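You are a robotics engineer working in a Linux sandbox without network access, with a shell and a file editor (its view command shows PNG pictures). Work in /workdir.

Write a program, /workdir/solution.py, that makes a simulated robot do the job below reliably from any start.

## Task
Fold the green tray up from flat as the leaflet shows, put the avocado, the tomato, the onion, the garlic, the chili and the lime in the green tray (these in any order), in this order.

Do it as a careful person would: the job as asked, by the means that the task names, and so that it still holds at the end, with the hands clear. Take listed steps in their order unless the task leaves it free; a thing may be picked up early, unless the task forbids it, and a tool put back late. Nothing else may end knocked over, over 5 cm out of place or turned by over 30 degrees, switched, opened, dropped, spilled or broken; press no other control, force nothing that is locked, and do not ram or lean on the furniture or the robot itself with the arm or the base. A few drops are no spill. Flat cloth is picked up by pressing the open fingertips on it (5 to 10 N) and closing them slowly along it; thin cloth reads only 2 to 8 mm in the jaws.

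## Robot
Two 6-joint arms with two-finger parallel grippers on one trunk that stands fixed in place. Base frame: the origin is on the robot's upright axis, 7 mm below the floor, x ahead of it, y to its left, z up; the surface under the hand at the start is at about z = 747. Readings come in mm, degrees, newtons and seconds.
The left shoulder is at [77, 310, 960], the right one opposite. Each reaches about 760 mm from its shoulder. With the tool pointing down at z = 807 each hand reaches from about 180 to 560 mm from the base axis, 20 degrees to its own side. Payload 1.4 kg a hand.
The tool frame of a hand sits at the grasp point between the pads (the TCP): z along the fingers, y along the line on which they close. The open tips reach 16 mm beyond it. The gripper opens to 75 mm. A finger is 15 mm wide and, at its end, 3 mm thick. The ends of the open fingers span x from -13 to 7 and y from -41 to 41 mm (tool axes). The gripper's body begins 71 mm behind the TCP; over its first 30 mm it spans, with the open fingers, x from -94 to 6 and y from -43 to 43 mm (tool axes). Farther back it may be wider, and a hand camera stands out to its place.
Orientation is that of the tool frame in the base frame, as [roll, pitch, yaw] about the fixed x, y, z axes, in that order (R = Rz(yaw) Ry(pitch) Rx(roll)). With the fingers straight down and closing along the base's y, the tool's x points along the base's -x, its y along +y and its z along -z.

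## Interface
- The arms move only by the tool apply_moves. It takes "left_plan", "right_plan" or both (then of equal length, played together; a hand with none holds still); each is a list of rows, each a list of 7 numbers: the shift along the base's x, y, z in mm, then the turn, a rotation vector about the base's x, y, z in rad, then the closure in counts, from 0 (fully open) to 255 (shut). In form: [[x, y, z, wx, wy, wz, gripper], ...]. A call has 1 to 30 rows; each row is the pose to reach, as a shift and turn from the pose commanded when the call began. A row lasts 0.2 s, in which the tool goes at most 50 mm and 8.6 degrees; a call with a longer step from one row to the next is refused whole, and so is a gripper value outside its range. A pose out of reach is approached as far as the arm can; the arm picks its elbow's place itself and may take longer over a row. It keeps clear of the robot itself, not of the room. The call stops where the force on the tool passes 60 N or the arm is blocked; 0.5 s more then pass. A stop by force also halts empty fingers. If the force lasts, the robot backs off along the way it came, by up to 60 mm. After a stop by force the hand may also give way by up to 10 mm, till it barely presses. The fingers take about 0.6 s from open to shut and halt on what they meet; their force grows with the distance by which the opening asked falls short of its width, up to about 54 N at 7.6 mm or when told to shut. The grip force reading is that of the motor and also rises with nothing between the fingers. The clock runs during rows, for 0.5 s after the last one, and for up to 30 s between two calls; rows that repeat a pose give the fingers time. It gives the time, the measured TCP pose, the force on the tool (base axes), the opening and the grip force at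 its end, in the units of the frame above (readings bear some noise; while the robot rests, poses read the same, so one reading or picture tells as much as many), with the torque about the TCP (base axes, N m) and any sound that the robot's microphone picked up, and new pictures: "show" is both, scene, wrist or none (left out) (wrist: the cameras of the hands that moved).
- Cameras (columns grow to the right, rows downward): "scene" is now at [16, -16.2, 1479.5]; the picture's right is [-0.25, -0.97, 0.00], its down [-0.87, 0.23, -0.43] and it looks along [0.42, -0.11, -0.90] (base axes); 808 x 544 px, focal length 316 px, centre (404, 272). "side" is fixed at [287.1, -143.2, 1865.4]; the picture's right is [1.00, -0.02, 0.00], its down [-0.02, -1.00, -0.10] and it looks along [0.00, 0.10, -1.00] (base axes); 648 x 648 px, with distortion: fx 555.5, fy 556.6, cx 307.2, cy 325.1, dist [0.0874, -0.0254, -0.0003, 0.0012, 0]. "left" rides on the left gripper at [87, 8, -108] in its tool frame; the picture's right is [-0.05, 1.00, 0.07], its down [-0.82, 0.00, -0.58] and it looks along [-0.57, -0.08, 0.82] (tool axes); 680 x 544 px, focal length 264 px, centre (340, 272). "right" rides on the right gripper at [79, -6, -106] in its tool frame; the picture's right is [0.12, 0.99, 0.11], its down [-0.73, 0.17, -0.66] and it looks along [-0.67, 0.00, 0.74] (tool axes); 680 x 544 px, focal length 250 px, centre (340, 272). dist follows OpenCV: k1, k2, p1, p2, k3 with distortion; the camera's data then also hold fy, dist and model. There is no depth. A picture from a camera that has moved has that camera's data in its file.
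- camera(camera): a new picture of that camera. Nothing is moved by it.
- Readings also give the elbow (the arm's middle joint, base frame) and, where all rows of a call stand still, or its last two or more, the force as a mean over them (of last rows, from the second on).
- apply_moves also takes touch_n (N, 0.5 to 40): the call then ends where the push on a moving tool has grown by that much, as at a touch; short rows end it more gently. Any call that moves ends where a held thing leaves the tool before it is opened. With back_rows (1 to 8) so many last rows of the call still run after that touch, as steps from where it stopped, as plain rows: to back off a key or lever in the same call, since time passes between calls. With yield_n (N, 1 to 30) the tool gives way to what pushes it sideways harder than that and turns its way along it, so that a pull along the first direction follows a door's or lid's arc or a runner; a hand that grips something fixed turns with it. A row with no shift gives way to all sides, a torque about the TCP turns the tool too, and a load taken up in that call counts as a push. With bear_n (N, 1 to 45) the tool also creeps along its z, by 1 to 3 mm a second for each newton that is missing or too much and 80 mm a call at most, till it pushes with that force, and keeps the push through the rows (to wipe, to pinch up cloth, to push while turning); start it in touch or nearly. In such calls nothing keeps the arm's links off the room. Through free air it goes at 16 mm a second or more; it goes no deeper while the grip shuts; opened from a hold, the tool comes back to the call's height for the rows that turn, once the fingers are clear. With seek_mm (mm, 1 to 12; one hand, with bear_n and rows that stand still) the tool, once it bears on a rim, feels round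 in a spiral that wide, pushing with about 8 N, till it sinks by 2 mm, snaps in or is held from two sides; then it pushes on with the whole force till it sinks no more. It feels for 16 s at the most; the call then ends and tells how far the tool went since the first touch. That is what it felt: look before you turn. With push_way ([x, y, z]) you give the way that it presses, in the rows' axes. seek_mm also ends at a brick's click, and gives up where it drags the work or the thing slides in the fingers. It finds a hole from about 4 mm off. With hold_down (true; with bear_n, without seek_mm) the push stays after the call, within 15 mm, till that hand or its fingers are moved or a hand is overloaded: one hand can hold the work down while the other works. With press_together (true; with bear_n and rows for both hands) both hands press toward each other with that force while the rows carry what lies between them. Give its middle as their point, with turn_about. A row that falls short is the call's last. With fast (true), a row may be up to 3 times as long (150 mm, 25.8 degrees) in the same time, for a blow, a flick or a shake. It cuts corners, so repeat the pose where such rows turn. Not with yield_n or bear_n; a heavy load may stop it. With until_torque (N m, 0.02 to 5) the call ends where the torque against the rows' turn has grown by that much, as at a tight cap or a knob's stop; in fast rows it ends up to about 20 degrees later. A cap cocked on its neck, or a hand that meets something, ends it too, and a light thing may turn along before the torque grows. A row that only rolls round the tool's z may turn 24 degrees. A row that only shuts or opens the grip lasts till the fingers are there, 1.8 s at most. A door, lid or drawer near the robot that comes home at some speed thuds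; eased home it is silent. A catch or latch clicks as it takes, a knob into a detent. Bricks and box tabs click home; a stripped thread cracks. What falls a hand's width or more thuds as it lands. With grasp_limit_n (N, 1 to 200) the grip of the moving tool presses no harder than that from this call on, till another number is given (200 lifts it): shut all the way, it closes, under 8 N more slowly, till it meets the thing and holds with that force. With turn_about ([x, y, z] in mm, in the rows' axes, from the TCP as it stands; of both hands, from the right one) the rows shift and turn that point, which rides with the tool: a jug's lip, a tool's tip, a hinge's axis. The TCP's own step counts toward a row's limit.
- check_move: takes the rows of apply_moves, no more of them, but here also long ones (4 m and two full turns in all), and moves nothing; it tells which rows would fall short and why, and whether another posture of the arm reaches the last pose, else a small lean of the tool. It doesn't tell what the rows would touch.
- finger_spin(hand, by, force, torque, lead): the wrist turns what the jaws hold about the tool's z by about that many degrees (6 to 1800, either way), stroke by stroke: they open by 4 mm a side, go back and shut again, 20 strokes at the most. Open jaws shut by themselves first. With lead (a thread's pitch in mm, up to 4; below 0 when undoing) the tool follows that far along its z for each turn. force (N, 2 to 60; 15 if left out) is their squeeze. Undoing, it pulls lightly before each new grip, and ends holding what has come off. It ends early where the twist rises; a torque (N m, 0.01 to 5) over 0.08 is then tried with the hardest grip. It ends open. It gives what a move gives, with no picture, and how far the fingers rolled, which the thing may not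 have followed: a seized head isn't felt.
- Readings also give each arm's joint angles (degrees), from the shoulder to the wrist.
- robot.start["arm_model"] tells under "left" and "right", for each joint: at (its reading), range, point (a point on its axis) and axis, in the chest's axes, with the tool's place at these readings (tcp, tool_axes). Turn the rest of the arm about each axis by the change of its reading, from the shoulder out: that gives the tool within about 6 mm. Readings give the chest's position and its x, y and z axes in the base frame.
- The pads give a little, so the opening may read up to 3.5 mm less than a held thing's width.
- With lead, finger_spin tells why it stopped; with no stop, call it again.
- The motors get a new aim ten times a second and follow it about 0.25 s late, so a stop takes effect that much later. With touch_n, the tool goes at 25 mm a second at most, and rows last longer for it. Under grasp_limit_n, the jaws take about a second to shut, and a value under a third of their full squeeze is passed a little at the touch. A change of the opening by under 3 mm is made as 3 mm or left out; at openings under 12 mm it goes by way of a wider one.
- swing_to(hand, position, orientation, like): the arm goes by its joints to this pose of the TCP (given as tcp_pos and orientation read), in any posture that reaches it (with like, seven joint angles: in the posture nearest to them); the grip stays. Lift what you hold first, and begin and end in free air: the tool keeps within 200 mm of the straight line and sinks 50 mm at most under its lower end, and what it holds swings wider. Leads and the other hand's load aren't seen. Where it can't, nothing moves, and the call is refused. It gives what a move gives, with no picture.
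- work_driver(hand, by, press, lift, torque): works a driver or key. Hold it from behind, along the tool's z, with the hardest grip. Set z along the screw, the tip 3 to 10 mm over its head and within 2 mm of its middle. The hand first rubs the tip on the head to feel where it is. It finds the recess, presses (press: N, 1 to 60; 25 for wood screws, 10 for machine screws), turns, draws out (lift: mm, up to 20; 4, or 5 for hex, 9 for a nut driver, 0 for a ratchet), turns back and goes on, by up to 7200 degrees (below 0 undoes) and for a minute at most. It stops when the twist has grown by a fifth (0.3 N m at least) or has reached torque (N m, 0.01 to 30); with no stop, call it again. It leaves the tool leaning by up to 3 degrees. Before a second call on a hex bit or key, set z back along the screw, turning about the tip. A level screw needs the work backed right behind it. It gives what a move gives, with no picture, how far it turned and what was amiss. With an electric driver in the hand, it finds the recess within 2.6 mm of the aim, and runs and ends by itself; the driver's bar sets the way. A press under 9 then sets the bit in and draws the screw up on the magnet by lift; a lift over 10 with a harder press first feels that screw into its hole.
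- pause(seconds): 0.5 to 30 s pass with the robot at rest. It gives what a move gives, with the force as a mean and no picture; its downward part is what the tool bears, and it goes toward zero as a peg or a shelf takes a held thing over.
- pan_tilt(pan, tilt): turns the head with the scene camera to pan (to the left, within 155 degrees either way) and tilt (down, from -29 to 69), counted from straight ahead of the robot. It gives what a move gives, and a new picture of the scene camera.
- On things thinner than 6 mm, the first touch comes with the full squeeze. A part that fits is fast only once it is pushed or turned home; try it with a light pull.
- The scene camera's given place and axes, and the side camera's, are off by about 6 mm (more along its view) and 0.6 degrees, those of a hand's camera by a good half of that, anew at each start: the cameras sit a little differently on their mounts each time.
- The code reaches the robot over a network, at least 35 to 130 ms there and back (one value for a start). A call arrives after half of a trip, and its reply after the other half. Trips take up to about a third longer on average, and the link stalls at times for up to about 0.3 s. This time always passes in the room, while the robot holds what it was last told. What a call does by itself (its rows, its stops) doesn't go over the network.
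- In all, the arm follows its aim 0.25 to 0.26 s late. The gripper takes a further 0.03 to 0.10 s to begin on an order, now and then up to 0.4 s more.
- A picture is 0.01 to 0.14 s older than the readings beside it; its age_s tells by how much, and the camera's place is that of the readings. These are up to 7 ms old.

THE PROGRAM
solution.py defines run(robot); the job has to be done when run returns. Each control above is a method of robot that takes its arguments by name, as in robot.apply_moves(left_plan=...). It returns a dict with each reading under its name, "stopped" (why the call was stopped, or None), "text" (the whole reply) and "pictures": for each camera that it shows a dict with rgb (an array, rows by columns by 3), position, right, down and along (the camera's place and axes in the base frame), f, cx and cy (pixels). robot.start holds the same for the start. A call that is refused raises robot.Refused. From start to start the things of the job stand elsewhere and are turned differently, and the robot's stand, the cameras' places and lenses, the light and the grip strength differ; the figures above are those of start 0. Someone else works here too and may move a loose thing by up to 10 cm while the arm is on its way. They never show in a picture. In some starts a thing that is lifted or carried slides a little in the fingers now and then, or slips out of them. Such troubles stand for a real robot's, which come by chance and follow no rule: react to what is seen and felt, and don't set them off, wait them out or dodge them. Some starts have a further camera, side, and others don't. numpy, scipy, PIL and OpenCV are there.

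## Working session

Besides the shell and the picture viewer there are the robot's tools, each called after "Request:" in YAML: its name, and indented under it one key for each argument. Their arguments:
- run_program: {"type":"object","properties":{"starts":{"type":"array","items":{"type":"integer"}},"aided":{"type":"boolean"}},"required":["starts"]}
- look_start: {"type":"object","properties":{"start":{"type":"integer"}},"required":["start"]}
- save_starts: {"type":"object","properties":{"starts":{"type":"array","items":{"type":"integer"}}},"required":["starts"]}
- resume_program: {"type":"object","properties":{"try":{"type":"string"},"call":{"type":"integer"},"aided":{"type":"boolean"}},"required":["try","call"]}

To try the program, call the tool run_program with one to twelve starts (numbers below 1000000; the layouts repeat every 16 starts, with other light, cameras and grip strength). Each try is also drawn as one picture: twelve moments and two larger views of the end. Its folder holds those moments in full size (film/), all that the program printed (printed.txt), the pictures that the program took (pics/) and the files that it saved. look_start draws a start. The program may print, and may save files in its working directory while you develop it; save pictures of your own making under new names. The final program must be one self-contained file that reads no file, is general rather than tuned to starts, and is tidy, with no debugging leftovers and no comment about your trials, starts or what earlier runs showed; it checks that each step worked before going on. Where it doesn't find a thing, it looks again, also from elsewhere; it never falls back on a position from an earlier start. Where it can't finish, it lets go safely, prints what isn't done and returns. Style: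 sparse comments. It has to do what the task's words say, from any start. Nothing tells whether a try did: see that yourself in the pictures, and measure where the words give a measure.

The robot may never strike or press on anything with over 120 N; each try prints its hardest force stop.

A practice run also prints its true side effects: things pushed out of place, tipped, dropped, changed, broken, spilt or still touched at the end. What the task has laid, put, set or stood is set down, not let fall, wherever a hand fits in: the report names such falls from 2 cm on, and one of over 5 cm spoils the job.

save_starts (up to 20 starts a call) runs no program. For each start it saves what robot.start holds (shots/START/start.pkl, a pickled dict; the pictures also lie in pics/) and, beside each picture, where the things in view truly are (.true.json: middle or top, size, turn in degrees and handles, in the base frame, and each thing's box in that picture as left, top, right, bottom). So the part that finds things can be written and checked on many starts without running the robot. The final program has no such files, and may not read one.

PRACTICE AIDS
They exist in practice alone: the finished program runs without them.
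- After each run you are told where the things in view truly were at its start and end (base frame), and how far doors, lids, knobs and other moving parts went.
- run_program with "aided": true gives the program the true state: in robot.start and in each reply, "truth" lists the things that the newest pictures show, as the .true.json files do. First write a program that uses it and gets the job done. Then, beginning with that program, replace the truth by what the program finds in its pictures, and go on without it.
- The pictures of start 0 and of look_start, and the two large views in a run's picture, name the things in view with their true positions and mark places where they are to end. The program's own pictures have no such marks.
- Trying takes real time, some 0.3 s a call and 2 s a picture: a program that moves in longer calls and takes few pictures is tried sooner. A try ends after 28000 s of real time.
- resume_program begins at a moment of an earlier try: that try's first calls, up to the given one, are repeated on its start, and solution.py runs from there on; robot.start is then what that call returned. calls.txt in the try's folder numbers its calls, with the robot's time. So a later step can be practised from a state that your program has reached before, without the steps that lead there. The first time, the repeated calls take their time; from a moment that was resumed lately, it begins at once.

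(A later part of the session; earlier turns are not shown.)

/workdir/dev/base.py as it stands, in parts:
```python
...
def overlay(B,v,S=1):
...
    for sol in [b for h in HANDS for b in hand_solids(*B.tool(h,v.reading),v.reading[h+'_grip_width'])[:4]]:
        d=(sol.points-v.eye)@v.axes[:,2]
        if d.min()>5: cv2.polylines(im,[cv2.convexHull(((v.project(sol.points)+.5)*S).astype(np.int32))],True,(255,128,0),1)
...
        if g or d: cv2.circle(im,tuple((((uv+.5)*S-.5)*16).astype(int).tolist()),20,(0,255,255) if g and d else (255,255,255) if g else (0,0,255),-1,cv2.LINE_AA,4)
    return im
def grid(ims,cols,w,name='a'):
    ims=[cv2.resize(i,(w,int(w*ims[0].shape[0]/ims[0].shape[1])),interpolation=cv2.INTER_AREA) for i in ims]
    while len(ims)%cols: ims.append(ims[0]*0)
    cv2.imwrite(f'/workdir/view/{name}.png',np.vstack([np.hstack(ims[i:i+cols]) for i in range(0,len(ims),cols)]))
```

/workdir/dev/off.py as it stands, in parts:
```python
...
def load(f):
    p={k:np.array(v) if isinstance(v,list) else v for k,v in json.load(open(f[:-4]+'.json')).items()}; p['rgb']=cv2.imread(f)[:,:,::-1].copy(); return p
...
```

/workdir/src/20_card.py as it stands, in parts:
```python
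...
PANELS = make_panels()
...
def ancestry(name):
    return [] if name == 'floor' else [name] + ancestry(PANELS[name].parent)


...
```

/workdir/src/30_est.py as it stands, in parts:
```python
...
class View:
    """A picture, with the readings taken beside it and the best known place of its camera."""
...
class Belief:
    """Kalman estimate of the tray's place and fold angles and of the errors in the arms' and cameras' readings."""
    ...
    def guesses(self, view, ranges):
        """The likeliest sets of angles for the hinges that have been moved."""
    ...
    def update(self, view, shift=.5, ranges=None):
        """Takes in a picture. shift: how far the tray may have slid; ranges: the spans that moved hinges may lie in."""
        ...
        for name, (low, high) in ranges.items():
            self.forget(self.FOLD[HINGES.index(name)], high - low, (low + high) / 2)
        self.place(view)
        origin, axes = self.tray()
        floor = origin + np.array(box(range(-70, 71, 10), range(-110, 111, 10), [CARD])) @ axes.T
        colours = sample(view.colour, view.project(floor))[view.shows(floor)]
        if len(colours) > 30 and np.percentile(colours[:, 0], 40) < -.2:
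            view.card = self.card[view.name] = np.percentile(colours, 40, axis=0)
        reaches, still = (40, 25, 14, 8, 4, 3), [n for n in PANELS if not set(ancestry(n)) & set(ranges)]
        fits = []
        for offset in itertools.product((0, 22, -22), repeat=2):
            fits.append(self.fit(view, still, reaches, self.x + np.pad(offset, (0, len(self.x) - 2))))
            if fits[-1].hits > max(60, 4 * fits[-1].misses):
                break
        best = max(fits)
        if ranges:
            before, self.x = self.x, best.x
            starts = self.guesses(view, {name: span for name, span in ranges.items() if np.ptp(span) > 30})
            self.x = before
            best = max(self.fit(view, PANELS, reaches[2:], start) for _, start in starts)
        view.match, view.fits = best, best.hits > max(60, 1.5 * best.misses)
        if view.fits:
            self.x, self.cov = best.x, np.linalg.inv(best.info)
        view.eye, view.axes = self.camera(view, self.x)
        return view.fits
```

```bash
cd /workdir && cat src/50_scene.py src/55_slide.py
```

```text
# ---------------------------------------------------------------- the table and the things on it

# Half length, half width, height over width; redness and blueness beside the card's, brightness beside the table's.
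KINDS = {'garlic': (23, 23, .8, (.47, .24, .1)), 'avocado': (44, 28, .95, (.36, 0, -1.05)),
         'tomato': (27, 27, .78, (1.35, -.25, -1)), 'onion': (26, 26, 1, (1.04, .4, -1.15)),
         'lime': (27, 23, .96, (.29, -.7, 0)), 'chili': (32, 12, .85, (0, -.36, -.4))}
DECK_HIDES = 210.  # up to this x the robot's own deck hides the table from the head
LEAFLET_UP = np.array([sin(30), 0, cos(30)])
LEAFLET = Solid([y * Y + v * LEAFLET_UP for y in (-214, 214) for v in (0, 306)] + box([190], (-214, 214), [0]))
LEAFLET_INK = np.array([y * Y + v * LEAFLET_UP for y, v in ((-128.5, 64), (25, 71), (155, 193))])


def disc(radius):
    return cv2.getStructuringElement(cv2.MORPH_ELLIPSE, (2 * int(radius) + 1,) * 2)


def unlikeness(colours):
    return np.stack([norm((colours - np.float32(kind[3])) * np.float32([1, .7, .4])) for kind in KINDS.values()], -1)


def search_tray(belief, view):
    """Finds the tray, as far as it is folded, anywhere in a picture of the head camera."""
    level, pitch = belief.x[2], 6
    xs, ys = np.arange(-60, 1000, pitch), np.arange(-750, 751, pitch)
    plane = np.reshape(box(xs, ys, [level]), (len(xs), len(ys), 3))
    red = sample(view.colour[..., 0], view.project(plane))
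    card = np.percentile(red[40:-50, 60:-60], 8)
    green = (np.clip((card + .24 - red) / .1, -1, 1) * view.shows(plane)).astype(np.float32)
    best = -np.inf, None
    for yaw in range(-90, 90, 2):
        shape = np.zeros((101, 101), np.uint8)
        for solid in panel_solids(pose_panels(belief.x[:3], turn(yaw * Z), belief.x[belief.FOLD])):
            flat = (view.on_level(view.project(solid.points), level) - belief.x[:3])[:, 1::-1] / pitch + 50
            cv2.fillConvexPoly(shape, cv2.convexHull(flat.round().astype(np.int32)), 1)
        pattern = 2 * shape.astype(np.float32) - cv2.dilate(shape, disc(5))
        _, score, _, (col, row) = cv2.minMaxLoc(cv2.matchTemplate(green, pattern, cv2.TM_CCORR))
        best = max(best, (score / abs(pattern).sum(), (xs[row + 50], ys[col + 50], yaw)))
    if best[0] > .4:
        belief.forget(belief.TRAY[[0, 1, 3]], [25, 25, 6], best[1])
    return best[0] > .4


def find_leaflet(view, level):
    """The leaflet's board, placed by its three dark green drawings."""
    ink = cv2.erode((view.colour[..., 0] < view.card[0] + .24).astype(np.uint8), disc(1))
    _, _, stats, centres = cv2.connectedComponentsWithStats(ink)
    areas = stats[:, cv2.CC_STAT_AREA] * (stats[:, cv2.CC_STAT_AREA] < 5000)
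    triples = np.reshape(list(itertools.permutations(centres[areas >= max(60, np.sort(areas)[-12:][0])], 3)), (-1, 3, 2))
    seen = view.on_level(triples, level + LEAFLET_INK[:, 2:]) @ [1, 1j, 0]
    drawn = LEAFLET_INK @ [1, 1j, 0]
    spin = np.exp(1j * np.angle(seen @ np.conj(drawn - drawn.mean())))
    feet = seen - spin[:, None] * drawn
    error = feet.std(1) + 100 * (spin.real < .3)
    if error.min(initial=np.inf) < 15:
        foot = feet[error.argmin()].mean()
        return LEAFLET.placed(np.array([foot.real, foot.imag, level]), turn(np.angle(spin[error.argmin()], deg=True) * Z))


def find_table_edge(belief, view):
    """The table's near edge as a direction into the table and a distance along that."""
    origin, card = belief.x[:3], view.cover(panel_solids(belief.panels()), 12).astype(np.float32)
    along, edges = np.arange(-400, 401, 10.), [(.06, X, DECK_HIDES)]
    for yaw in np.arange(-35, 35.1, .5):
        inward, sideways, _ = turn(yaw * Z).T
        points = origin - np.arange(90, 300, 2.)[:, None, None] * inward + along[:, None] * sideways
        uv = view.project(points)
        colours, plain = sample(view.colour, uv), ((sample(card, uv) == 0) & (points[..., 0] > DECK_HIDES))[2:-2]
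        steps = np.sort(np.where(plain, norm(colours[4:] - colours[:-4]), 9), axis=1)
        step = steps[np.arange(len(steps)), plain.sum(1) // 4] * (plain.sum(1) > 25)
        edges.append((step.max(), inward, points[2 + step.argmax(), 0] @ inward))
    return max(edges, key=lambda e: e[0])[1:]


class Thing:
    """A vegetable, taken as an ellipsoid that lies on a level."""

    def __init__(self, name, shape, level):
        x, y, self.yaw, a, b = shape
        self.name, self.radii = name, np.array([a, b, b * KINDS[name][2]])
        self.centre, self.axes = np.array([x, y, level + self.radii[2]]), turn(self.yaw * Z)

    def extent(self, direction):
        return norm(direction @ self.axes * self.radii)

    def gap(self, points):
        d = points - self.centre
        return norm(d) * (1 - 1 / (norm(d @ self.axes / self.radii) + 1e-9))

    def graze(self, eye, rays):
        """By how much each ray misses the surface."""
        start, way = ((v @ self.axes) / self.radii for v in (eye - self.centre, rays))
        return self.gap(eye - rays * (way @ start / dot(way, way))[:, None])


def fit_thing(view, name, outline, middle, level):
    a, b, ratio, _ = KINDS[name]
    rays, at = view.rays(outline), view.on_level(middle, level + b * ratio)
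    yaw = np.angle((((view.on_level(outline, at[2]) - at) @ [1, 1j, 0]) ** 2).sum(), deg=True) / 2

    def thing(shape):
        return Thing(name, [*shape[:3], *np.exp(shape[3:]) * [a, b]], level)

    def misfit(shape):
        return np.r_[np.arcsinh(thing(shape).graze(view.eye, rays) / 1.5), 14 * shape[3:], 25 * (shape[3] - shape[4]), (shape[2] - yaw) / 100]

    fit = least_squares(misfit, [*at[:2], yaw, .02, 0], x_scale=[1, 1, 5, .03, .03], max_nfev=30)
    return thing(fit.x), np.mean(abs(fit.fun[:-4])) / 2 + 2 * abs(fit.x[3:]).sum()


class Tabletop:
    """A picture, prepared for finding vegetables on the table."""

    def __init__(self, view, belief, leaflet):
        self.view, self.level = view, belief.x[2]
        self.hidden = view.cover(view.robot + [leaflet] * bool(leaflet), 5) | view.cover(panel_solids(belief.panels()), 3)
        self.colour = view.colour - np.float32([*view.card[:2], 0])
        uv = np.stack(np.meshgrid(*(np.arange(0, n, 4) for n in view.size)), -1)
        spots, small = view.on_level(uv, self.level) - belief.x[:3], self.colour[::4, ::4]
        plain = ~self.hidden[::4, ::4] & (abs(spots[..., 0] - 150) < 450) & (abs(spots[..., 1]) < 800)
        sure = plain & (abs(spots[..., 0] - 120) < 220) & (abs(spots[..., 1]) < 520)
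        self.table = usual = np.median(small[sure] if sure.sum() > 300 else small.reshape(-1, 3), axis=0)
        for tolerance, span in ((.1, 8), (.06, 5)):
            weights = (plain & (norm((small - self.table) * [1, 1, .35]) < tolerance)).astype(np.float32)[..., None]
            sums = cv2.GaussianBlur(np.dstack([(small - usual) * weights, weights]), (0, 0), span * (2 if view.name in HANDS else 1))
            self.table = usual + sums[..., :3] / (sums[..., 3:] + .01)
        self.table = cv2.resize(self.table, tuple(view.size))
        change = self.colour - self.table
        self.colour = np.maximum(self.colour - self.table * np.float32(Z), np.float32([-9, -.8, -1.3]))
        self.bare = norm(cv2.blur(change, (3, 3)) * [1, 1, .3]) < .12
        self.bold = norm(change * [1, 1, .3]) > .21
        self.pale = (cv2.blur(change @ np.float32([0, 1.4, .6]), (3, 3)) > .07) & (change[..., 2] > -.5)
        self.grain = 3 if view.name in HANDS else 1
        self.likeliest = unlikeness(cv2.GaussianBlur(self.colour, (0, 0), self.grain))[..., 1:].argmin(-1) + 1

    def find(self, name):
        view, (a, b), kind = self.view, KINDS[name][:2], list(KINDS).index(name)
        stands_out = (self.pale if name == 'garlic' else self.bold) & ~self.hidden
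        core = (stands_out & ((self.likeliest == kind) | (name == 'garlic'))).astype(np.uint8)
        core = cv2.morphologyEx(cv2.morphologyEx(core, cv2.MORPH_CLOSE, disc(self.grain)), cv2.MORPH_OPEN, disc(self.grain))
        found = [(None, 2.5)]
        for contour in cv2.findContours(core | cv2.dilate(core, disc(2)) & stands_out, cv2.RETR_EXTERNAL, cv2.CHAIN_APPROX_NONE)[0]:
            outline = contour[::max(1, len(contour) // 50), 0]
            middle = outline.mean(0)
            at, outward = view.on_level(middle, self.level + b), unit(outline - middle)
            scale = view.f / ((at - view.eye) @ view.axes[:, 2])
            if not (.2 < cv2.contourArea(contour) / (np.pi * a * b * scale ** 2) < 4 and 120 < at[0] < 950 and abs(at[1]) < 900):
                continue
            beside, ring = (tuple(np.clip(outline + r * outward + .5, 0, view.size - 1).astype(int).T[::-1]) for r in (2.5, 14 * scale))
            free = view.inside(outline) & ~self.hidden[beside] & ~self.bold[beside]
            bare = (self.bare[ring] & ~self.hidden[ring]).sum() / max((~self.hidden[ring]).sum(), 1)
            if free.mean() > .3 and bare > .35:
                thing, doubt = fit_thing(view, name, (outline + .3 * outward)[free], middle, self.level)
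                colour = np.median(sample(self.colour, (outline + middle) / 2), axis=0)
                found.append((thing, doubt + 1 - bare + 1.5 * unlikeness(colour)[kind]))
        return min(found, key=lambda f: f[1])[0]


def head_views(body):
    """Turns the head to ever other views of the table, with the arms out of the way."""
    body.park()
    for pan, tilt, reach in ((0, 62, None), (25, 55, (230, 620)), (-25, 55, (420, 650))):
        for arm in body.arms.values() if reach else ():
            arm.use(WORLD).to([reach[0], reach[1] * arm.side, body.belief.x[2] + 230], DOWN)
        body.call('pan_tilt', pan=pan, tilt=tilt)
        yield body.view('scene')


def find_tray(body):
    for view in head_views(body):
        if search_tray(body.belief, view) and body.belief.update(view):
            return
    raise Failed('the tray was not found')


def survey(body, names):
    """Finds the leaflet, the table's edge and the named vegetables."""
    belief, body.things = body.belief, {}
    for view in head_views(body):
        if not belief.update(view, 3) and search_tray(belief, view):
            belief.update(view)
        body.leaflet = find_leaflet(view, belief.x[2]) or body.leaflet
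        body.table_edge = body.table_edge or find_table_edge(belief, view)
        top = Tabletop(view, belief, body.leaflet)
        body.things.update({n: thing for n in names if n not in body.things and (thing := top.find(n))})
        if len(body.things) == len(names) and body.leaflet:
            return


# ---------------------------------------------------------------- laying the blank ready

def calibrate(body, arm):
    """Looks at the flat blank from several postures, which shows how far the arm's readings are off."""
    belief, s = body.belief, arm.side
    for along, height, yaw, lean in ((90, 110, 0, (0, 0)), (20, 70, 0, (-15, -20)), (130, 70, 20, (15, 15)), (0, 70, 50, (-25, 0)),
                                     (110, 80, 90, (15, -10)), (20, 60, 90, (0, 25)), (60, 40, 90, (-20, 0))):
        origin, axes = belief.tray()
        at = origin + axes @ [np.clip(370 - origin[0], -85, 0), s * along, height]
        R = turn([s * lean[0], lean[1], 0]) @ turn(-s * yaw * Z) @ DOWN
        for _ in range(8):
            if arm.use(WORLD).joints(at, R)[1] > 6:
                arm.to(at, R, width=0)
                belief.sight_fingertips(body.look(arm.hand, .05))
                break
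            at = at + 25 * unit([160 - at[0], 300 * s - at[1], 0]) + 4 * Z
    arm.park()


def plan_slide(body):
    """A way (rows of x, y, yaw) past the other things to where both arms can fold the blank, and what hinders there."""
    pitch, half = np.array([8, 10, 2.5]), np.array([20, 20, 24])
    poses = body.belief.x[[0, 1, 3]] + (np.stack(np.indices(2 * half + 1), -1) - half) * pitch
    middle, spin = poses @ [1, 1j, 0], np.exp(1j * poses[..., 2] * RAD)

    def placed(x, y):
        at = middle + spin * (x + 1j * y)
        return np.stack([at.real, at.imag, np.full(at.shape, body.belief.x[2])], -1)

    def overlap(point, radius, areas):
        at = (point @ [1, 1j, 0] - middle) / spin
        beyond = [np.stack([abs(at.real) - x, abs(at.imag) - y], -1) for x, y in areas]
        return np.maximum(radius - np.min([norm(np.maximum(b, 0)) + np.minimum(b.max(-1), 0) for b in beyond], axis=0), 0)

    blank, work = ((140, 212), (88, 246)), ((144, 216), (92, 250), (30, 276), (168, 110))
    toll, crowding = np.zeros(middle.shape), {}
    for name, thing in body.things.items():
        ends = [thing.centre + s * (thing.radii[0] - thing.radii[1]) * thing.axes[:, 0] for s in (1, -1)]
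        toll += np.max([overlap(end, thing.radii[1] + 8, blank) for end in ends], axis=0) ** 2 / 20
        crowding[name] = np.max([overlap(end, thing.radii[1] + 12, work) for end in ends], axis=0)
    if body.leaflet:
        foot = np.linspace(*body.leaflet.points[[0, 2]], 18)
        toll += np.max([overlap(point, 25, blank) for point in foot], axis=0) ** 2 / 4
    inward, edge = body.table_edge
    overhang = np.max([edge - placed(-HALF_WIDTH, y) @ inward for y in (-100, 100)], axis=0)
    stretch = np.array([[norm((placed(x, s * y) - [60, 300 * s, 0])[..., :2]) - 490 for x, y in ((140, 90), (120, 193), (45, 115))]
                        for s in (1, -1)])
    faults = [overhang + 10, stretch[:, 0].min(0), *stretch[:, 1:].max(1), 2 * (384 - poses[..., 0]),
              1.5 * (abs(poses[..., 2]) - 3), *crowding.values()]
    steps = norm(np.stack(np.indices((3, 3, 3)), -1) - 1) * 4
    cost = np.full(toll.shape, 1e9)
    cost[tuple(half)] = 0
    for _ in range(40):
        cost = np.minimum(cost, grey_erosion(cost, structure=-steps, mode='nearest') + toll)
    total = cost + toll + sum(np.maximum(fault, 0) ** 2 for fault in faults)
    cells = [np.add(np.unravel_index(total[1:-1, 1:-1, 1:-1].argmin(), 2 * half - 1), 1)]
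    cost = np.pad(cost, 1, constant_values=np.inf)
    while (cells[-1] != half).any():
        around = cost[tuple(slice(i, i + 3) for i in cells[-1])] + np.where(steps, steps, np.inf)
        cells.append(cells[-1] + np.unravel_index(around.argmin(), around.shape) - 1)
    return np.array([poses[tuple(cell)] for cell in cells[::-1]]), [n for n in crowding if crowding[n][tuple(cells[0])] > 14]


def slide_blank(body, way, press=7):
    """Slides the blank with a fingertip on each end. The wrists lag under the drag and catch up as the press eases."""
    belief, tracks = body.belief, {}
    way = uniform_filter1d(np.pad(np.repeat(way, 3, axis=0), ((4, 4), (0, 0)), 'edge'), 9, axis=0)
    for s, arm in body.arms.items():
        spots = box((-50, 0, 50), (160 * s, 218 * s), [CARD]) if belief.x[belief.FOLD].max() < 15 else [(-15, 95 * s, CARD)]
        choices = [np.array([[x, y, belief.x[2]] + turn(yaw * Z) @ spot for x, y, yaw in way]) for spot in spots]
        track = tracks[s] = min(choices, key=lambda t: max(abs(norm(t[:, :2] - [60, 300 * s]) - 350).max(), 420 - t[:, 0].min()))
        arm.rise(100)
        arm.to(track[0] + 100 * Z, arm.reaching(track[0]), width=0, grasp_limit_n=10)
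        arm.add(track[0] + 12 * Z)
        arm.add(track[0], step=5)
        arm.to(track[0], push=-press * Z, step=5)
    for s, arm in body.arms.items():
        for last, at in zip(tracks[s], tracks[s][1:]):
            arm.add(at, arm.reaching(at), push=press * (.4 * (at - last) / max(norm(at - last), 2.5) - Z))
        for share in np.linspace(1, 0, 10):
            arm.add(at, push=-press * share * Z)
        for height in (.5, 1, 1.5, 2, 3, 5, 10, 30, 65, 100):
            arm.add(at + height * Z)
    body.run_both()
    belief.x[[0, 1, 3]] = way[-1]
    if not all([body.look('left', 20).fits, body.look('right', 2).fits]):
        find_tray(body)



def lay_ready(body):
    lag = 0
    for _ in range(4):
        survey(body, KINDS)
        way, hindering = plan_slide(body)
        if len(way) <= 2:
            break
        way += np.linspace(0, np.clip(way[-1] - way[0], -lag, lag), len(way))
        slide_blank(body, way)
        lag = np.minimum(abs(way[-1] - body.belief.x[[0, 1, 3]]) * .6, [10, 10, 4])
    body.workplace = body.belief.tray()
```

```bash
cd /workdir && cat src/60_fold.py dev/hook.py dev/e32.py dev/e39.py dev/mk.sh dev/lg.sh dev/sum.sh dev/ov.py dev/last.sh dev/mv.sh
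```

```text
# ---------------------------------------------------------------- folding

# How a panel is pried up. Rows: its angle, the hand's roll, the opening, the push inwards and upwards.
WALL_COURSE = np.array([(0, 19, 66, 13, 4), (12, 19, 60, 15, 4), (28, 19, 54, 15, 2), (60, 10, 30, 11, 0), (88, 10, 30, 8, 0)])
FLAP_COURSE = np.array([(0, 19, 40, 6, 2), (8, 24, 40, 5.5, 2.5), (25, 40, 40, 4, 2.5), (50, 40, 40, 4, 2), (78, 20, 30, 4.5, 0)])


def leaning_out(arm, angle):
    return turn(-angle * arm.side * X) @ arm.sideways


def at_end(arm, inward, height):
    """A point on the tray's middle line, given from the fold of the end wall on the arm's side."""
    return np.array([0, arm.side * (HALF_LENGTH - inward), height])


def inspect(body, arm, ranges, sx=0):
    """Looks along the tray from beyond its end, where the walls, the ears and the end flap all show."""
    for attempt in range(3):
        if attempt:
            find_tray(body)
        arm.rise(105)
        arm.other.steady()
        arm.use().to([30 * sx, arm.side * (170 + 15 * abs(sx)), 110 + 25 * attempt], leaning_out(arm, 15 + 7 * abs(sx)), width=0, grasp_limit_n=200)
        if body.look(arm.hand, 6, ranges).fits:
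            return
    raise Failed('the tray does not look as it should')


def strayed(belief, frame):
    """Whether the tray has slid well away from where it stood."""
    origin, axes = belief.tray()
    return norm(origin - frame[0]) > 18 or norm(turn_of(axes.T @ frame[1])) > 7


def hold_down(body, arm, x, y, roll=0):
    """Keeps the tray in place with a fingertip on its floor."""
    spot = np.array([x, y, CARD])
    if strayed(body.belief, body.workplace):
        lay_ready(body)
    if not arm.stance or norm(arm.stance[0] - spot) > 1 or strayed(body.belief, arm.frame):
        arm.other.park()
        inspect(body, arm, {})
        arm.use().to(spot + 100 * Z, turn(roll * Y) @ leaning_out(arm, 35 if roll else 27), CORNER)
        arm.to(spot + 12 * Z)
        arm.to(spot - Z, step=6)
        arm.brace(spot, 30)


def pry(body, arm, fold, edge, upright, lean, course, effort):
    """Lifts a panel by its free edge till it keeps a bend. The fingertip bites on the edge with one corner and
    rocks onto its other corner, which raises the edge far enough for the pad to scoop it up."""
    out, across, length = unit((edge - fold) * [1, 1, 0]), upright[:, 0], norm(edge - fold)
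    rest, top = max(np.arcsin(edge[2] / length) / RAD, 0), course[-1][0]

    def pose(angle, gap, below, push=None, rocked=1., step=40.):
        roll, width, inward, up = (np.interp(angle, course[:, 0], column) for column in course.T[1:])
        inward, up = push or (effort * inward, up)
        yaw, roll, tilt = (np.interp(rocked, (0, .5, 1), v) for v in ((9, 9, -1), (9, 9, roll), (-5, 15, lean)))
        arm.add(fold + (length * cos(angle) + gap) * out + max(length * sin(angle) - below, 0) * Z,
                turn(yaw * np.cross(across, out)) @ turn(roll * np.cross(Z, out)) @ turn(tilt * np.cross(Z, across)) @ upright,
                CORNER + width / 2 * (out @ upright), up * Z - inward * out, width, step)
        return arm

    rocking, onto_table = (0, .5, .8, 1) if edge[2] < 6 else [1], -8 * (edge[2] < 9)
    arm.rise(90)
    arm.use()
    pose(rest, 10, min(edge[2] - 85, -22), (0, 0)).run()
    pose(rest, 10, -22, (0, 0)).run()
    body.look(arm.hand, 1)
    arm.use()
    pose(rest, 7, -8, (0, 0), rocking[0]).run()
    pose(rest, 7, 11, (0, .7 * onto_table), rocking[0], 5).run()
    for rocked in rocking:
        pose(rest, 0, 11, (13 * effort, onto_table) if onto_table else None, rocked, 6).run()
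    for angle in np.linspace(rest + 5, top, 14):
        pose(angle, -angle * length / 2000, np.interp(angle, (8, 35), (np.clip(edge[2], 3, 11), 11)), step=4)
    arm.run(); body.peek(arm.hand, 'top')
    for share in (.8, .6, .45):
        pose(top * share, 4, 11, (0, 0), step=12)
    pose(top * .45, 18, -15, (0, 0), step=12).run()


def crease_wall(body, arm, sx, y, far):
    """Folds a started wall far over and holds it there, so that it springs back to nearly upright."""
    rest = body.belief.angle('wall', sx)

    def behind(angle):
        return np.array([sx * (HALF_WIDTH + 42 * cos(angle) + 5 * sin(angle)), y, 1.5 + 42 * sin(angle) - 3 * cos(angle)])

    def under_edge(angle, gap):
        return np.array([sx * (HALF_WIDTH + WALL * cos(angle) + gap), y, WALL * sin(angle) - 14])

    def rolled(angle):
        return turn(sx * np.clip((angle - 80) / 3, 0, 20) * Y) @ leaning_out(arm, 28)

    arm.rise(85)
    arm.grip(0, 200)
    arm.use().to([*under_edge(rest, 14)[:2], 85], rolled(0), CORNER)
    arm.add(under_edge(rest, 14), step=20)
    for angle in np.arange(rest, 80, 10):
        arm.add(under_edge(angle, 5), push=-4 * sx * X, step=8)
    for angle in np.linspace(90, far, 7):
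        arm.add(behind(angle), rolled(angle), push=8 * np.array([-sx * sin(angle), 0, cos(angle)]), step=10)
    arm.to(behind(far), push=np.array([-sx * 6, 0, -14]), step=8)
    body.call('pause', seconds=10)
    for angle in np.linspace(far - 6, 60, 6):
        arm.add(behind(angle), rolled(angle), step=15)
    arm.to(behind(60) + 50 * Z)
    inspect(body, arm, {('wall', sx): (10, 110), ('ear', sx, 1): (-45, 5), ('ear', sx, -1): (-45, 5)}, sx)


def fold_ear(body, arm, sx, far):
    """Sweeps an ear well past square, so that it stays turned in."""
    wall, rest = body.belief.angle('wall', sx), body.belief.angle('ear', sx, arm.side)

    def behind(angle, along=52, up=24):
        return np.array([sx * (HALF_WIDTH + up * cos(wall) - along * sin(angle) * sin(wall)), arm.side * (EAR_ROOT + along * cos(angle)),
                         1.5 + up * sin(wall) + along * sin(angle) * cos(wall)])

    arm.rise(90)
    arm.use().to([*behind(rest - 25)[:2], 90], leaning_out(arm, 20), width=0, grasp_limit_n=10)
    arm.add(behind(rest - 25) + 8 * Z, step=20)
    for angle in np.linspace(rest - 10, far, 11):
        arm.add(behind(angle), step=10)
    for angle in np.linspace(far, 40, 7):
        arm.add(behind(angle), step=15)
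    arm.to([*behind(40)[:2], 95])
    inspect(body, arm, {('ear', sx, arm.side): (-20, 100)})


def roll_over(body, arm):
    """Sweeps the flap up and over the ears with the back of a finger, and ends with the jaws astride the double wall."""
    sy = arm.side

    def sweep(inward, height, width, push):
        arm.add(at_end(arm, inward, height), DOWN, TIP - sy * (width / 2 + 1.5) * Y, np.array([0, -sy * push[0], push[1]]), width, 6)

    _, y, z = body.belief.folded(('inner', sy), at_end(arm, 14 - FLAP, -12))
    start = (HALF_LENGTH - sy * y - 8, z) if z > 25 else (-120, 5)
    arm.rise(110)
    arm.use().to(at_end(arm, start[0], 115), DOWN, width=0, grasp_limit_n=200)
    arm.add(at_end(arm, start[0] - 6, start[1] + 20), step=20)
    sweep(*start, 0, (0, 0))
    for inward, height, width, push in ((-108, 5, 0, (4, 0)), (-99, 27, 0, (4, 1)), (-87, 46, 0, (4, 1)), (-72, 63, 0, (4, 1)),
                                        (-54, 75, 0, (4, 1)), (-26, 79, 0, (4, 0)), (0, 82, 0, (4, 0)), (20, 80, 30, (4, 0)),
                                        (34, 72, 58, (3, -2))):
        if inward > start[0]:
            sweep(inward, min(height, max(z - 4, 64)) if start[0] > -40 else height, width, push)
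    for inward, height, width, down in ((38, 60, 64, 4), (38, 50, 63, 4), (36, 42, 52, 4), (32, 34, 36, 4), (26, 27, 28, 4),
                                        (30, 20, 33, 1), (30, 10, 33, 1)):
        sweep(inward, height, width, (0, -down))
        arm.run()
        if arm.force()[2] > 20:
            return False
    return True


def lock_tabs(body, arm):
    """Squeezes the double wall till its tabs stand over their slots, lets them sink in and presses them home."""
    def rock(inward, height):
        for angle in (6, -6, 0):  # rocking lets the inner wall creep along the pad
            arm.add(at_end(arm, inward, height), turn(angle * Y) @ DOWN, step=5)
        arm.run()

    arm.to(at_end(arm, 13, 11), point=TIP, step=6)
    for _ in range(5):
        arm.to(at_end(arm, 6, 11), width=0, step=2, grasp_limit_n=200)
        rock(4, 12)
        if arm.opening() < 10.5:
            break
        arm.grip(arm.opening() + 4, 200)
    closed = 6 < arm.grip(0, 10) < 12
    if closed:
        rock(3.4, 4)
    arm.to(at_end(arm, 3.4, 8), step=6)
    arm.grip(40, 200)
    return closed


def press_rim(body, arm, force):
    arm.grip(0, 200)
    for inward in (3.4, -1, 8):
        arm.use().to(at_end(arm, inward, 80), arm.sideways)
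        arm.to(at_end(arm, inward, 59), step=6)
        arm.to(at_end(arm, inward, 57), push=-10 * Z, step=6)
        if arm.force()[2] > 5:
            arm.to(at_end(arm, inward, 57), push=-force * Z, step=6)
            arm.to(at_end(arm, inward, 59), step=6)
            break
    arm.rise(90)


def until(done, steps, trouble):
    """Yields one step after another while the work is not done."""
    for step in steps:
        if done():
            return
        yield step
    if not done():
        raise Failed(trouble)


def raise_wall(body, arm, sx):
    belief, y = body.belief, arm.side * np.clip((160 if sx > 0 else 50) - arm.side * body.belief.x[1], -55, 95)
    hold = body, arm.other, -18 * sx, y - 12 * arm.side, -22 * sx
    for effort in until(lambda: belief.angle('wall', sx) > 32, (1, 1, 1.15, .9, 1.25, 1.1), 'a long wall would not come up'):
        hold_down(*hold)
        edge = belief.folded(('wall', sx), [sx * (HALF_WIDTH + WALL), y, 0])
        pry(body, arm, np.array([sx * HALF_WIDTH, y, 0]), edge, arm.sideways, 28, WALL_COURSE, effort)
        inspect(body, arm, {('wall', sx): (0, 85)}, sx)
    for depth in until(lambda: belief.angle('wall', sx) > 79, (144, 147, 150, 154), 'a long wall does not stay up'):
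        hold_down(*hold)
        crease_wall(body, arm, sx, y, depth)


def start_flap(body, arm):
    for effort in until(lambda: body.belief.angle('outer', arm.side) > 8, (.95, .95, 1.1, .8, 1.2), 'an end flap would not come up'):
        hold_down(body, arm.other, 0, -85 * arm.side)
        edge = body.belief.folded(('inner', arm.side), at_end(arm, -FLAP, 0))
        pry(body, arm, at_end(arm, 0, 0), edge, DOWN, 18, FLAP_COURSE, effort)
        inspect(body, arm, {('outer', arm.side): (0, 70), ('rim', arm.side): (-5, 55), ('inner', arm.side): (-3, 8)})


def tuck_ears(body, arm):
    hold_down(body, arm.other, 0, -85 * arm.side)
    inspect(body, arm, {('ear', sx, arm.side): (-45, 100) for sx in (1, -1)})
    for sx in (1, -1):
        for depth in until(lambda: body.belief.angle('ear', sx, arm.side) > 50, (132, 140, 148), 'an ear does not stay in'):
            hold_down(body, arm.other, 0, -85 * arm.side)
            fold_ear(body, arm, sx, depth)


def close_end(body, arm):
    belief, sy, clicks = body.belief, arm.side, body.clicks
    spans = {('outer', sy): (0, 100), ('rim', sy): (0, 110), ('inner', sy): (0, 120), ('ear', 1, sy): (75, 100), ('ear', -1, sy): (75, 100)}

    def locked():
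        return body.clicks >= clicks + 2

    for _ in until(locked, range(4), 'the tabs of the %s end did not click home' % arm.hand):
        if belief.angle('outer', sy) < 20:
            tuck_ears(body, arm)
            start_flap(body, arm)
        hold_down(body, arm.other, 0, -85 * sy)
        if belief.angle('outer', sy) > 78:
            arm.use().to(at_end(arm, 13, 90), DOWN, width=44)
        if (belief.angle('outer', sy) > 78 or roll_over(body, arm)) and lock_tabs(body, arm):
            inspect(body, arm, dict.fromkeys(spans, (88, 91)))
            press_rim(body, arm, 17 if locked() else 26)
        inspect(body, arm, {} if locked() else spans)


def fold_tray(body):
    find_tray(body)
    for arm in body.arms.values():
        calibrate(body, arm)
    lay_ready(body)
    for sx in (-1, 1):
        origin, axes = body.belief.tray()
        arm = body.arms[1 if origin[1] + 140 * sx * axes[1, 0] > 0 else -1]
        raise_wall(body, arm, sx)
    tuck_ears(body, arm)
    close_end(body, arm.other)
    close_end(body, arm)
    body.park()


import pickle, glob, time, sys
np.set_printoptions(precision=1, suppress=True, linewidth=220)
_log = None
def log(*a):
    global _log
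    if _log is None: _log = open('log.txt', 'a')
    print(*a, file=_log, flush=True)
def short(n):
    if n[0] == 'wall': return 'B' if n[1] > 0 else 'F'
    if n[0] == 'ear': return ('l' if n[2] > 0 else 'r') + ('b' if n[1] > 0 else 'f')
    return ('L' if n[1] > 0 else 'R') + {'outer': 'o', 'rim': 't', 'inner': 'i'}[n[0]]
def truename(n, flip):
    fb = lambda s: 'back' if s * flip > 0 else 'front'; lr = lambda s: 'left' if s * flip > 0 else 'right'
    if n[0] == 'wall': return 'green tray %s wall' % fb(n[1])
    if n[0] == 'ear': return 'green tray %s %s ear' % (lr(n[2]), fb(n[1]))
    return 'green tray %s %s' % (lr(n[1]), {'outer': 'outer wall', 'rim': 'wall top', 'inner': 'inner wall'}[n[0]])
_Body = Body
class Body(_Body):
    def __init__(self, robot):
        _Body.__init__(self, robot); self.n = 0; self.truth = {}; self.extra = {}; self.note(robot.start); self.resumed = False
        for f in ['/workdir/runs/%s/state2.pk' % SRC] if self.reading['time_s'] else []:
            with open(f, 'rb') as fh:
                try:
                    while True:
                        k, st = pickle.load(fh)
                        if st[0] == AT: best = st; self.resumed = True
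                except EOFError: pass
            if self.resumed:
                self.n, self.truth, self.extra, bel, arms = best; self.belief.__dict__.update(bel)
                for s in arms:
                    a = self.arms[s]; a.__dict__.update(arms[s]); a.queue = []; a.command = Row(*a.command) if len(a.command) > 2 else Row(*a.command, a.width, 0 * Z, 40.)
                k = self.extra.get('body')
                if k: self.clicks, self.table_edge = k[0], k[2]; self.leaflet = k[1] and Solid(*k[1]); self.things = {n: Thing(n, *v) for n, v in k[3].items()}
                self.workplace = self.extra.get('workplace') or self.belief.tray()
                log('resumed', f, self.n); break
        assert self.resumed or not self.reading['time_s']
        import atexit; atexit.register(self.save); self.n = globals().get('AT', self.n) if self.resumed else 0
    def key(self): return (self.reading['time_s'], [round(v) for h in HANDS for v in self.reading[h + '_tcp_pos']])
    def save(self):
        self.extra['workplace'] = self.workplace
        self.extra['body'] = self.clicks, self.leaflet and (self.leaflet.points, self.leaflet.planes), self.table_edge, {n: ([*t.centre[:2], t.yaw, *t.radii[:2]], t.centre[2] - t.radii[2]) for n, t in self.things.items()}
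        with open('state2.pk', 'ab') as f:
            pickle.dump((self.key(), (self.n, self.truth, self.extra, {k: v for k, v in self.belief.__dict__.items() if k != 'seen'},
                                      {s: {k: tuple(v) if k == 'command' else v for k, v in a.__dict__.items() if k not in ('body', 'queue')} for s, a in self.arms.items()})), f)
    def note(self, r):
        self.now = {t['name']: t for t in r.get('truth', [])}; self.truth.update(self.now)
    def call(self, control, **kw):
        self.save(); self.n += 1
        r = _Body.call(self, control, **kw); self.note(r)
        if control == 'apply_moves':
            f = sys._getframe(1)
            while f.f_code.co_name in ('run', 'to', 'grip', 'run_both', 'play', 'brace') and f.f_back.f_code.co_name != '<module>': f = f.f_back
            with open('moves.txt', 'a') as fh:
                for h in HANDS:
                    if h + '_plan' in kw: a = self.arms[SIDE[h]]; print('#%d' % self.n, f.f_code.co_name, h[0], a.where().round().astype(int), 'w%.1f' % a.opening(), 'g%.0f' % r[h + '_gripper_force'], a.force().round().astype(int), file=fh)
        extra = [l for l in r['text'].split('\n') if l and not l.startswith(('left_', 'right_', 'chest', 'head', 'time_s', 'left joints', 'right joints', 'taken', 'stops so far'))]
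        if r.get('stopped') and not extra: extra = ['STOP ' + r['stopped'][:60]]
        if extra and (control != 'check_move' or 'short' in r['text']): log('  #%d' % self.n, ' | '.join(extra).replace('the force on the tool changed by as much as was asked; the commanded pose now lies on the row\'s line, as far along as the tool got', 'touch').replace('out of reach, approached as far as the arm can', 'OOR')[:170])
        return r
    def play(self, plans, **o):
        r = _Body.play(self, plans, **o)
        with open('servo.txt', 'a') as fh:
            for a in plans: print(self.n, a.side, '%.1f' % norm(a.command.push), *('%.2f' % v for v in np.r_[inverse(a.hand, a.command.p, a.command.R), inverse(a.hand, *read_pose(r, a.hand)), r[a.hand + '_wrist_force']]), file=fh)
        return r
    def look(self, camera, shift=.5, ranges=None, tag=None):
        B = self.belief; before = B.x.copy(), B.cov.copy(), dict(B.card)
        v = _Body.look(self, camera, shift, ranges)
        r = dict(v.reading); pic = dict(r['pictures'][camera]); pic['rgb'] = cv2.imencode('.png', pic['rgb'], [cv2.IMWRITE_PNG_COMPRESSION, 1])[1]; r['pictures'] = {camera: pic}
        pickle.dump((camera, r, shift, ranges, before), open('look%03d.pk' % self.n, 'wb'))
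        self.report(tag or (lambda f: f.f_back.f_code.co_name if f.f_code.co_name == 'inspect' else '~' + f.f_code.co_name)(sys._getframe(1)), camera, '%d/%d' % (v.match.hits, v.match.misses), ranges)
        return v
    def view(self, camera):
        v = _Body.view(self, camera); B = self.belief
        if sys._getframe(1).f_code.co_name != 'look':
            r = dict(v.reading); pic = dict(r['pictures'][camera]); pic['rgb'] = cv2.imencode('.png', pic['rgb'], [cv2.IMWRITE_PNG_COMPRESSION, 1])[1]; r['pictures'] = {camera: pic}
            pickle.dump((camera, r, 3, None, (B.x.copy(), B.cov.copy(), dict(B.card))), open('view%03d.pk' % self.n, 'wb'))
        return v
    def peek(self, camera, tag=''):
        self.call('camera', camera=camera); self.report(tag, camera, '', None, False)
    def report(self, tag, camera, text, ranges, est=True):
        B = self.belief; t = self.truth.get('green tray'); flip = -1 if t and t['yaw'] > 0 else 1; out = []
        for n in HINGES:
            a = B.angle(*n); tr = self.now.get(truename(n, flip), {}).get('now'); old = self.extra.get(n, (0, 0))
            if (ranges and n in ranges) or abs(a - old[0]) > 2.5 or (tr is not None and (abs(tr - old[1]) > 1.5 or (est and abs(tr - a) > 5))):
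                out.append(short(n) + ('%.0f' % a if est else '') + ('' if tr is None else '(%.0f)' % tr)); self.extra[n] = a, old[1] if tr is None else tr
        if est: out.append('T%s' % B.x[:4].round(0).astype(int))
        if camera in HANDS:
            a = self.arms[SIDE[camera]]; p, R = a.tool(); o, T = B.tray()
            out.append('tip%s w%.0f F%s' % (((p + R @ a.point - o + (B.x[B.JITTER[:3]] if est else 0)) @ T).round(0).astype(int), a.opening(), a.force().round(0).astype(int)))
        log('#%d %s %s %s' % (self.n, tag, camera[0], text), *out)

_survey, _plan_slide = survey, plan_slide
def survey(body, *a, **k):
    r = _survey(body, *a, **k); t = body.truth.get('green tray'); off = body.belief.x[:3] - t['centre'] + 1.5 * Z if t else 0 * Z
    log('#%d survey T' % body.n, body.belief.x[:4].round(), 'off', off.round(), '' if body.leaflet else 'NOLEAF', 'edge%.0f' % body.table_edge[1], *[n[0] + str((g.centre - off - (body.truth[n]['centre'] if n in body.truth else 0))[:2].round().astype(int)) for n, g in body.things.items()]); return r
def plan_slide(body):
    r = _plan_slide(body); log('  plan', r[0][0].round(), r[0][-1].round(), r[1]); return r
def run(robot):
    body=Body(robot)
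    try: fold_tray(body)
    except Failed as e:
        log('FAILED',e); print(e)
        for arm in body.arms.values():
            if arm.opening()>3: arm.grip(min(arm.opening()+25,OPEN),200)
    body.park()
SRC,AT='078_start1',188
def run(robot):
    body=Body(robot)
    try: close_end(body,body.arms[1]); close_end(body,body.arms[-1])
    except Failed as e: log('FAILED',e)
    body.park()
#!/bin/bash
cat /workdir/src/*.py /workdir/dev/hook.py "$@" > /workdir/solution.py
#!/bin/bash
cat ${1:-$(/workdir/dev/last.sh)}/log.txt | grep -v " ~calibrate \| ~pry \| ~slide_blank l\| hold_down . [0-9][0-9][0-9]/[0-9][0-9]\? " | sed 's/\.0,/,/g; s/\.0\]/]/g; s/\. / /g; s/\.\]/]/g; s/  */ /g; s/\[ /[/g; s/ (the readings are.*//; s/the force on the tool passed its limit at//; s/the arm would meet//; s/ tip\[-*[0-9]* -*1[678][0-9] 1[01][0-9]\].*//; s/ (1 is at the shoulder)//; s/; the commanded pose.*//; s/ hand OOR: row [0-9, ]*(row [0-9]*:/ OOR/' | cut -c1-150 | head -${2:-70}
#!/bin/bash
for r in $(/workdir/dev/last.sh $1); do echo "== $(basename $r)"; /workdir/dev/lg.sh $r 150 | sed 's/ T\[[-0-9 ]*\]//; s/ w[0-9][0-9] / /; s/ tip\[[-0-9 ]*\]//; s/raise_wall/rw/; s/crease_wall/cw/; s/fold_ear/fe/; s/start_flap/sf/; s/close_end/ce/; s/heard: //; s/\([0-9][0-9]*\)(\1)/\1/g' | grep -v "${2:-survey\|plan\|slide_blank\| tuck_ears }" | tr '\n' ';' ; echo; done
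# ov.py RUN n1 n2 ... : redo these looks and draw them
exec(open('/workdir/dev/base.py').read())
def redo(run,n):
    cam,r,shift,ranges,(x,cov,cg)=pickle.load(open(f'{run}/look{n:03d}.pk','rb')); p=r['pictures'][cam]; p['rgb']=cv2.imdecode(p['rgb'],1)
    B=Belief(); B.x,B.cov,B.card=x,cov,cg; v=View(cam,r); t=time.time(); g=B.update(v,shift,ranges)
    print(n,v.match.hits,v.match.misses,B.x[:4],B.x[B.FOLD],'sd',np.sqrt(np.diag(B.cov))[B.FOLD].round(),'%.1fs'%(time.time()-t)); return B,v
if __name__=='__main__':
    run=sorted(glob.glob('/workdir/runs/'+sys.argv[1]+('' if '_' in sys.argv[1] else '*')))[0]
    ims=[overlay(*redo(run,int(n))) for n in sys.argv[2:]]; c=min(len(ims),3 if len(ims)!=4 else 2); grid(ims,c,min(680,1440//c))
#!/bin/bash
ls -d /workdir/runs/* | sort | tail -${1:-1}
#!/bin/bash
# mv.sh RUN from to
awk -v a=$2 -v b=$3 '{n=substr($1,2)+0} n>=a&&n<=b' /workdir/runs/$1*/moves.txt | sed 's/  */ /g; s/\[ /[/g' | cut -c1-70
```

```bash
cd /workdir && cat dev/base.py && dev/lg.sh runs/079_start1 && python3 dev/ov.py 079_start1 206 215 220
```

```text
import os; os.environ['OMP_NUM_THREADS']='1'; os.environ['OPENBLAS_NUM_THREADS']='1'
import glob,pickle,sys,time,json
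for _f in sorted(glob.glob('/workdir/src/*.py')): exec(compile(open(_f).read(),_f,'exec'))
np.set_printoptions(precision=1,suppress=True,linewidth=200)
def overlay(B,v,S=1):
    im=cv2.resize((255*(v.reading['pictures'][v.name]['rgb'][...,::-1]/255.)**.7).astype(np.uint8),None,fx=S,fy=S,interpolation=cv2.INTER_CUBIC); s=v.match.edges
    for sol in [b for h in HANDS for b in hand_solids(*B.tool(h,v.reading),v.reading[h+'_grip_width'])[:4]]:
        d=(sol.points-v.eye)@v.axes[:,2]
        if d.min()>5: cv2.polylines(im,[cv2.convexHull(((v.project(sol.points)+.5)*S).astype(np.int32))],True,(255,128,0),1)
    for uv,g,d in zip(v.project(s['points']),s['found'],s['due']):
        if g or d: cv2.circle(im,tuple((((uv+.5)*S-.5)*16).astype(int).tolist()),20,(0,255,255) if g and d else (255,255,255) if g else (0,0,255),-1,cv2.LINE_AA,4)
    return im
def grid(ims,cols,w,name='a'):
    ims=[cv2.resize(i,(w,int(w*ims[0].shape[0]/ims[0].shape[1])),interpolation=cv2.INTER_AREA) for i in ims]
    while len(ims)%cols: ims.append(ims[0]*0)
    cv2.imwrite(f'/workdir/view/{name}.png',np.vstack([np.hstack(ims[i:i+cols]) for i in range(0,len(ims),cols)]))
resumed /workdir/runs/078_start1/state2.pk 188
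#190 tuck_ears l 253/2 lb71(71) lf68(69) T[393 -61 746 3]
#202 top l lb(87) Lo(79) Lt(7) Li(6) tip[1 141 100] w32 F[0 2 0]
#206 start_flap l 144/125 Lo35(37) Lt25(1) Li2(1) T[394 -60 746 3]
#215 start_flap l 143/149 B87(78) lb71(71) Lo35(37) Lt25(1) Li2(1) F85(76) T[401 -59 746 2] tip[-2 170 135] w0 F[-3 1 -1]
#220 start_flap l 120/185 B88(78) Lo35(37) Lt25(1) Li2(1) F85(76) T[401 -59 746 2] tip[-1 169 160] w0 F[-2 1 0]
FAILED the tray does not look as it should
206 144 125 [393.9 -60.3 746.4   3.4] [86.9 71.3 70.7 35.  25.   2.5 85.3 68.4 61.7 -0.5  0.2  0.2] sd [ 2.  2.  4. 70. 60. 11.  2.  2.  4.  0.  1.  1.] 1.3s
215 143 149 [401.  -59.4 746.4   1.7] [87.2 71.  68.9 35.  25.   2.5 85.3 68.4 61.7 -0.5  0.2  0.2] sd [ 2.  2.  2. 70. 60. 11.  3.  3.  4.  0.  1.  1.] 1.3s
220 120 185 [401.1 -59.1 746.5   1.8] [87.5 70.9 68.6 35.  25.   2.5 85.4 68.4 61.7 -0.6  0.2  0.2] sd [ 2.  2.  2. 70. 60. 11.  3.  4.  5.  0.  1.  1.] 1.2s
```

View /workdir/view/a.png

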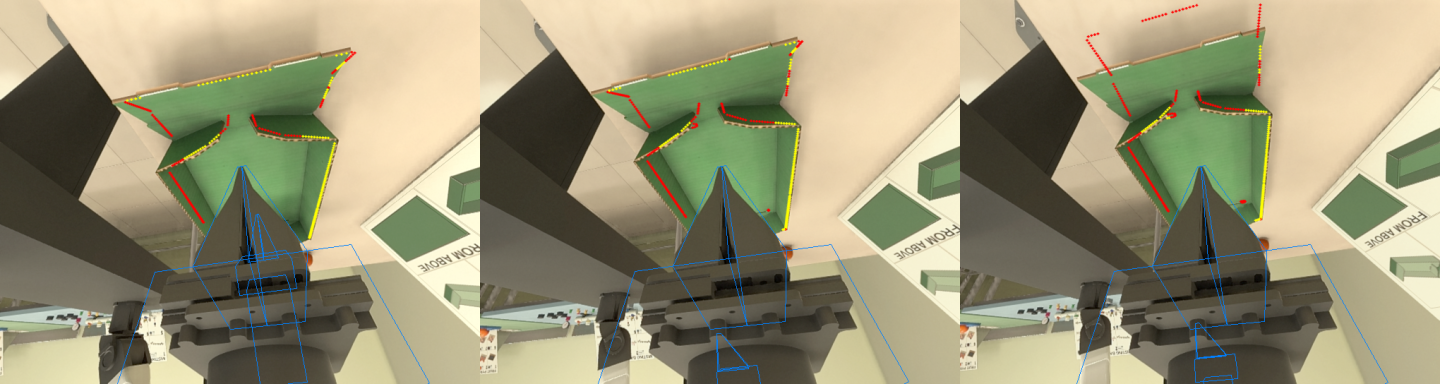

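```bash
cd /workdir && python3 - <<'E'
import re
p='src/30_est.py'; s=open(p).read()
s=s.replace("""        reaches, still = (40, 25, 14, 8, 4, 3), [n for n in PANELS if not set(ancestry(n)) & set(ranges)]
""","""        swept = {name: span for name, span in ranges.items() if np.ptp(span) > 30}
        reaches, still = (40, 25, 14, 8, 4, 3), [n for n in PANELS if not set(ancestry(n)) & set(swept)]
""")
s=s.replace("""        if ranges:
            before, self.x = self.x, best.x
            starts = self.guesses(view, {name: span for name, span in ranges.items() if np.ptp(span) > 30})
""","""        if swept:
            before, self.x = self.x, best.x
            starts = self.guesses(view, swept)
""")
open(p,'w').write(s)
E
cat > /tmp/t1.py <<'E'
exec(open('/workdir/dev/base.py').read())
run='/workdir/runs/079_start1'; ims=[]
for n in (206,215,220):
    cam,r,shift,ranges,(x,cov,cg)=pickle.load(open(f'{run}/look{n:03d}.pk','rb')); p=r['pictures'][cam]; p['rgb']=cv2.imdecode(p['rgb'],1)
    ranges.update({('wall',s):(76,86) for s in (1,-1)}); ranges.update({('ear',s,1):(65,77) for s in (1,-1)})
    B=Belief(); B.x,B.cov,B.card=x,cov,cg; v=View(cam,r); t=time.time(); g=B.update(v,shift,ranges)
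    print(n,v.match.hits,v.match.misses,B.x[:4],B.x[B.FOLD],'%.1fs'%(time.time()-t)); ims.append(overlay(B,v))
grid(ims,3,480)
E
python3 /tmp/t1.py
```

```text
206 279 1 [393.2 -58.7 746.3   3.5] [77.8 71.4 70.7 36.6  0.3  4.  77.2 69.2 61.7 -0.5  0.2  0.2] 0.3s
215 287 3 [393.5 -58.6 746.4   3.6] [78.1 71.4 68.9 36.4  0.8  3.9 76.9 69.1 61.7 -0.6  0.2  0.2] 0.5s
220 301 8 [393.  -59.4 746.4   3.6] [78.2 71.3 68.6 36.1  2.1  3.  76.9 68.9 61.7 -0.6  0.2  0.2] 0.5s
```

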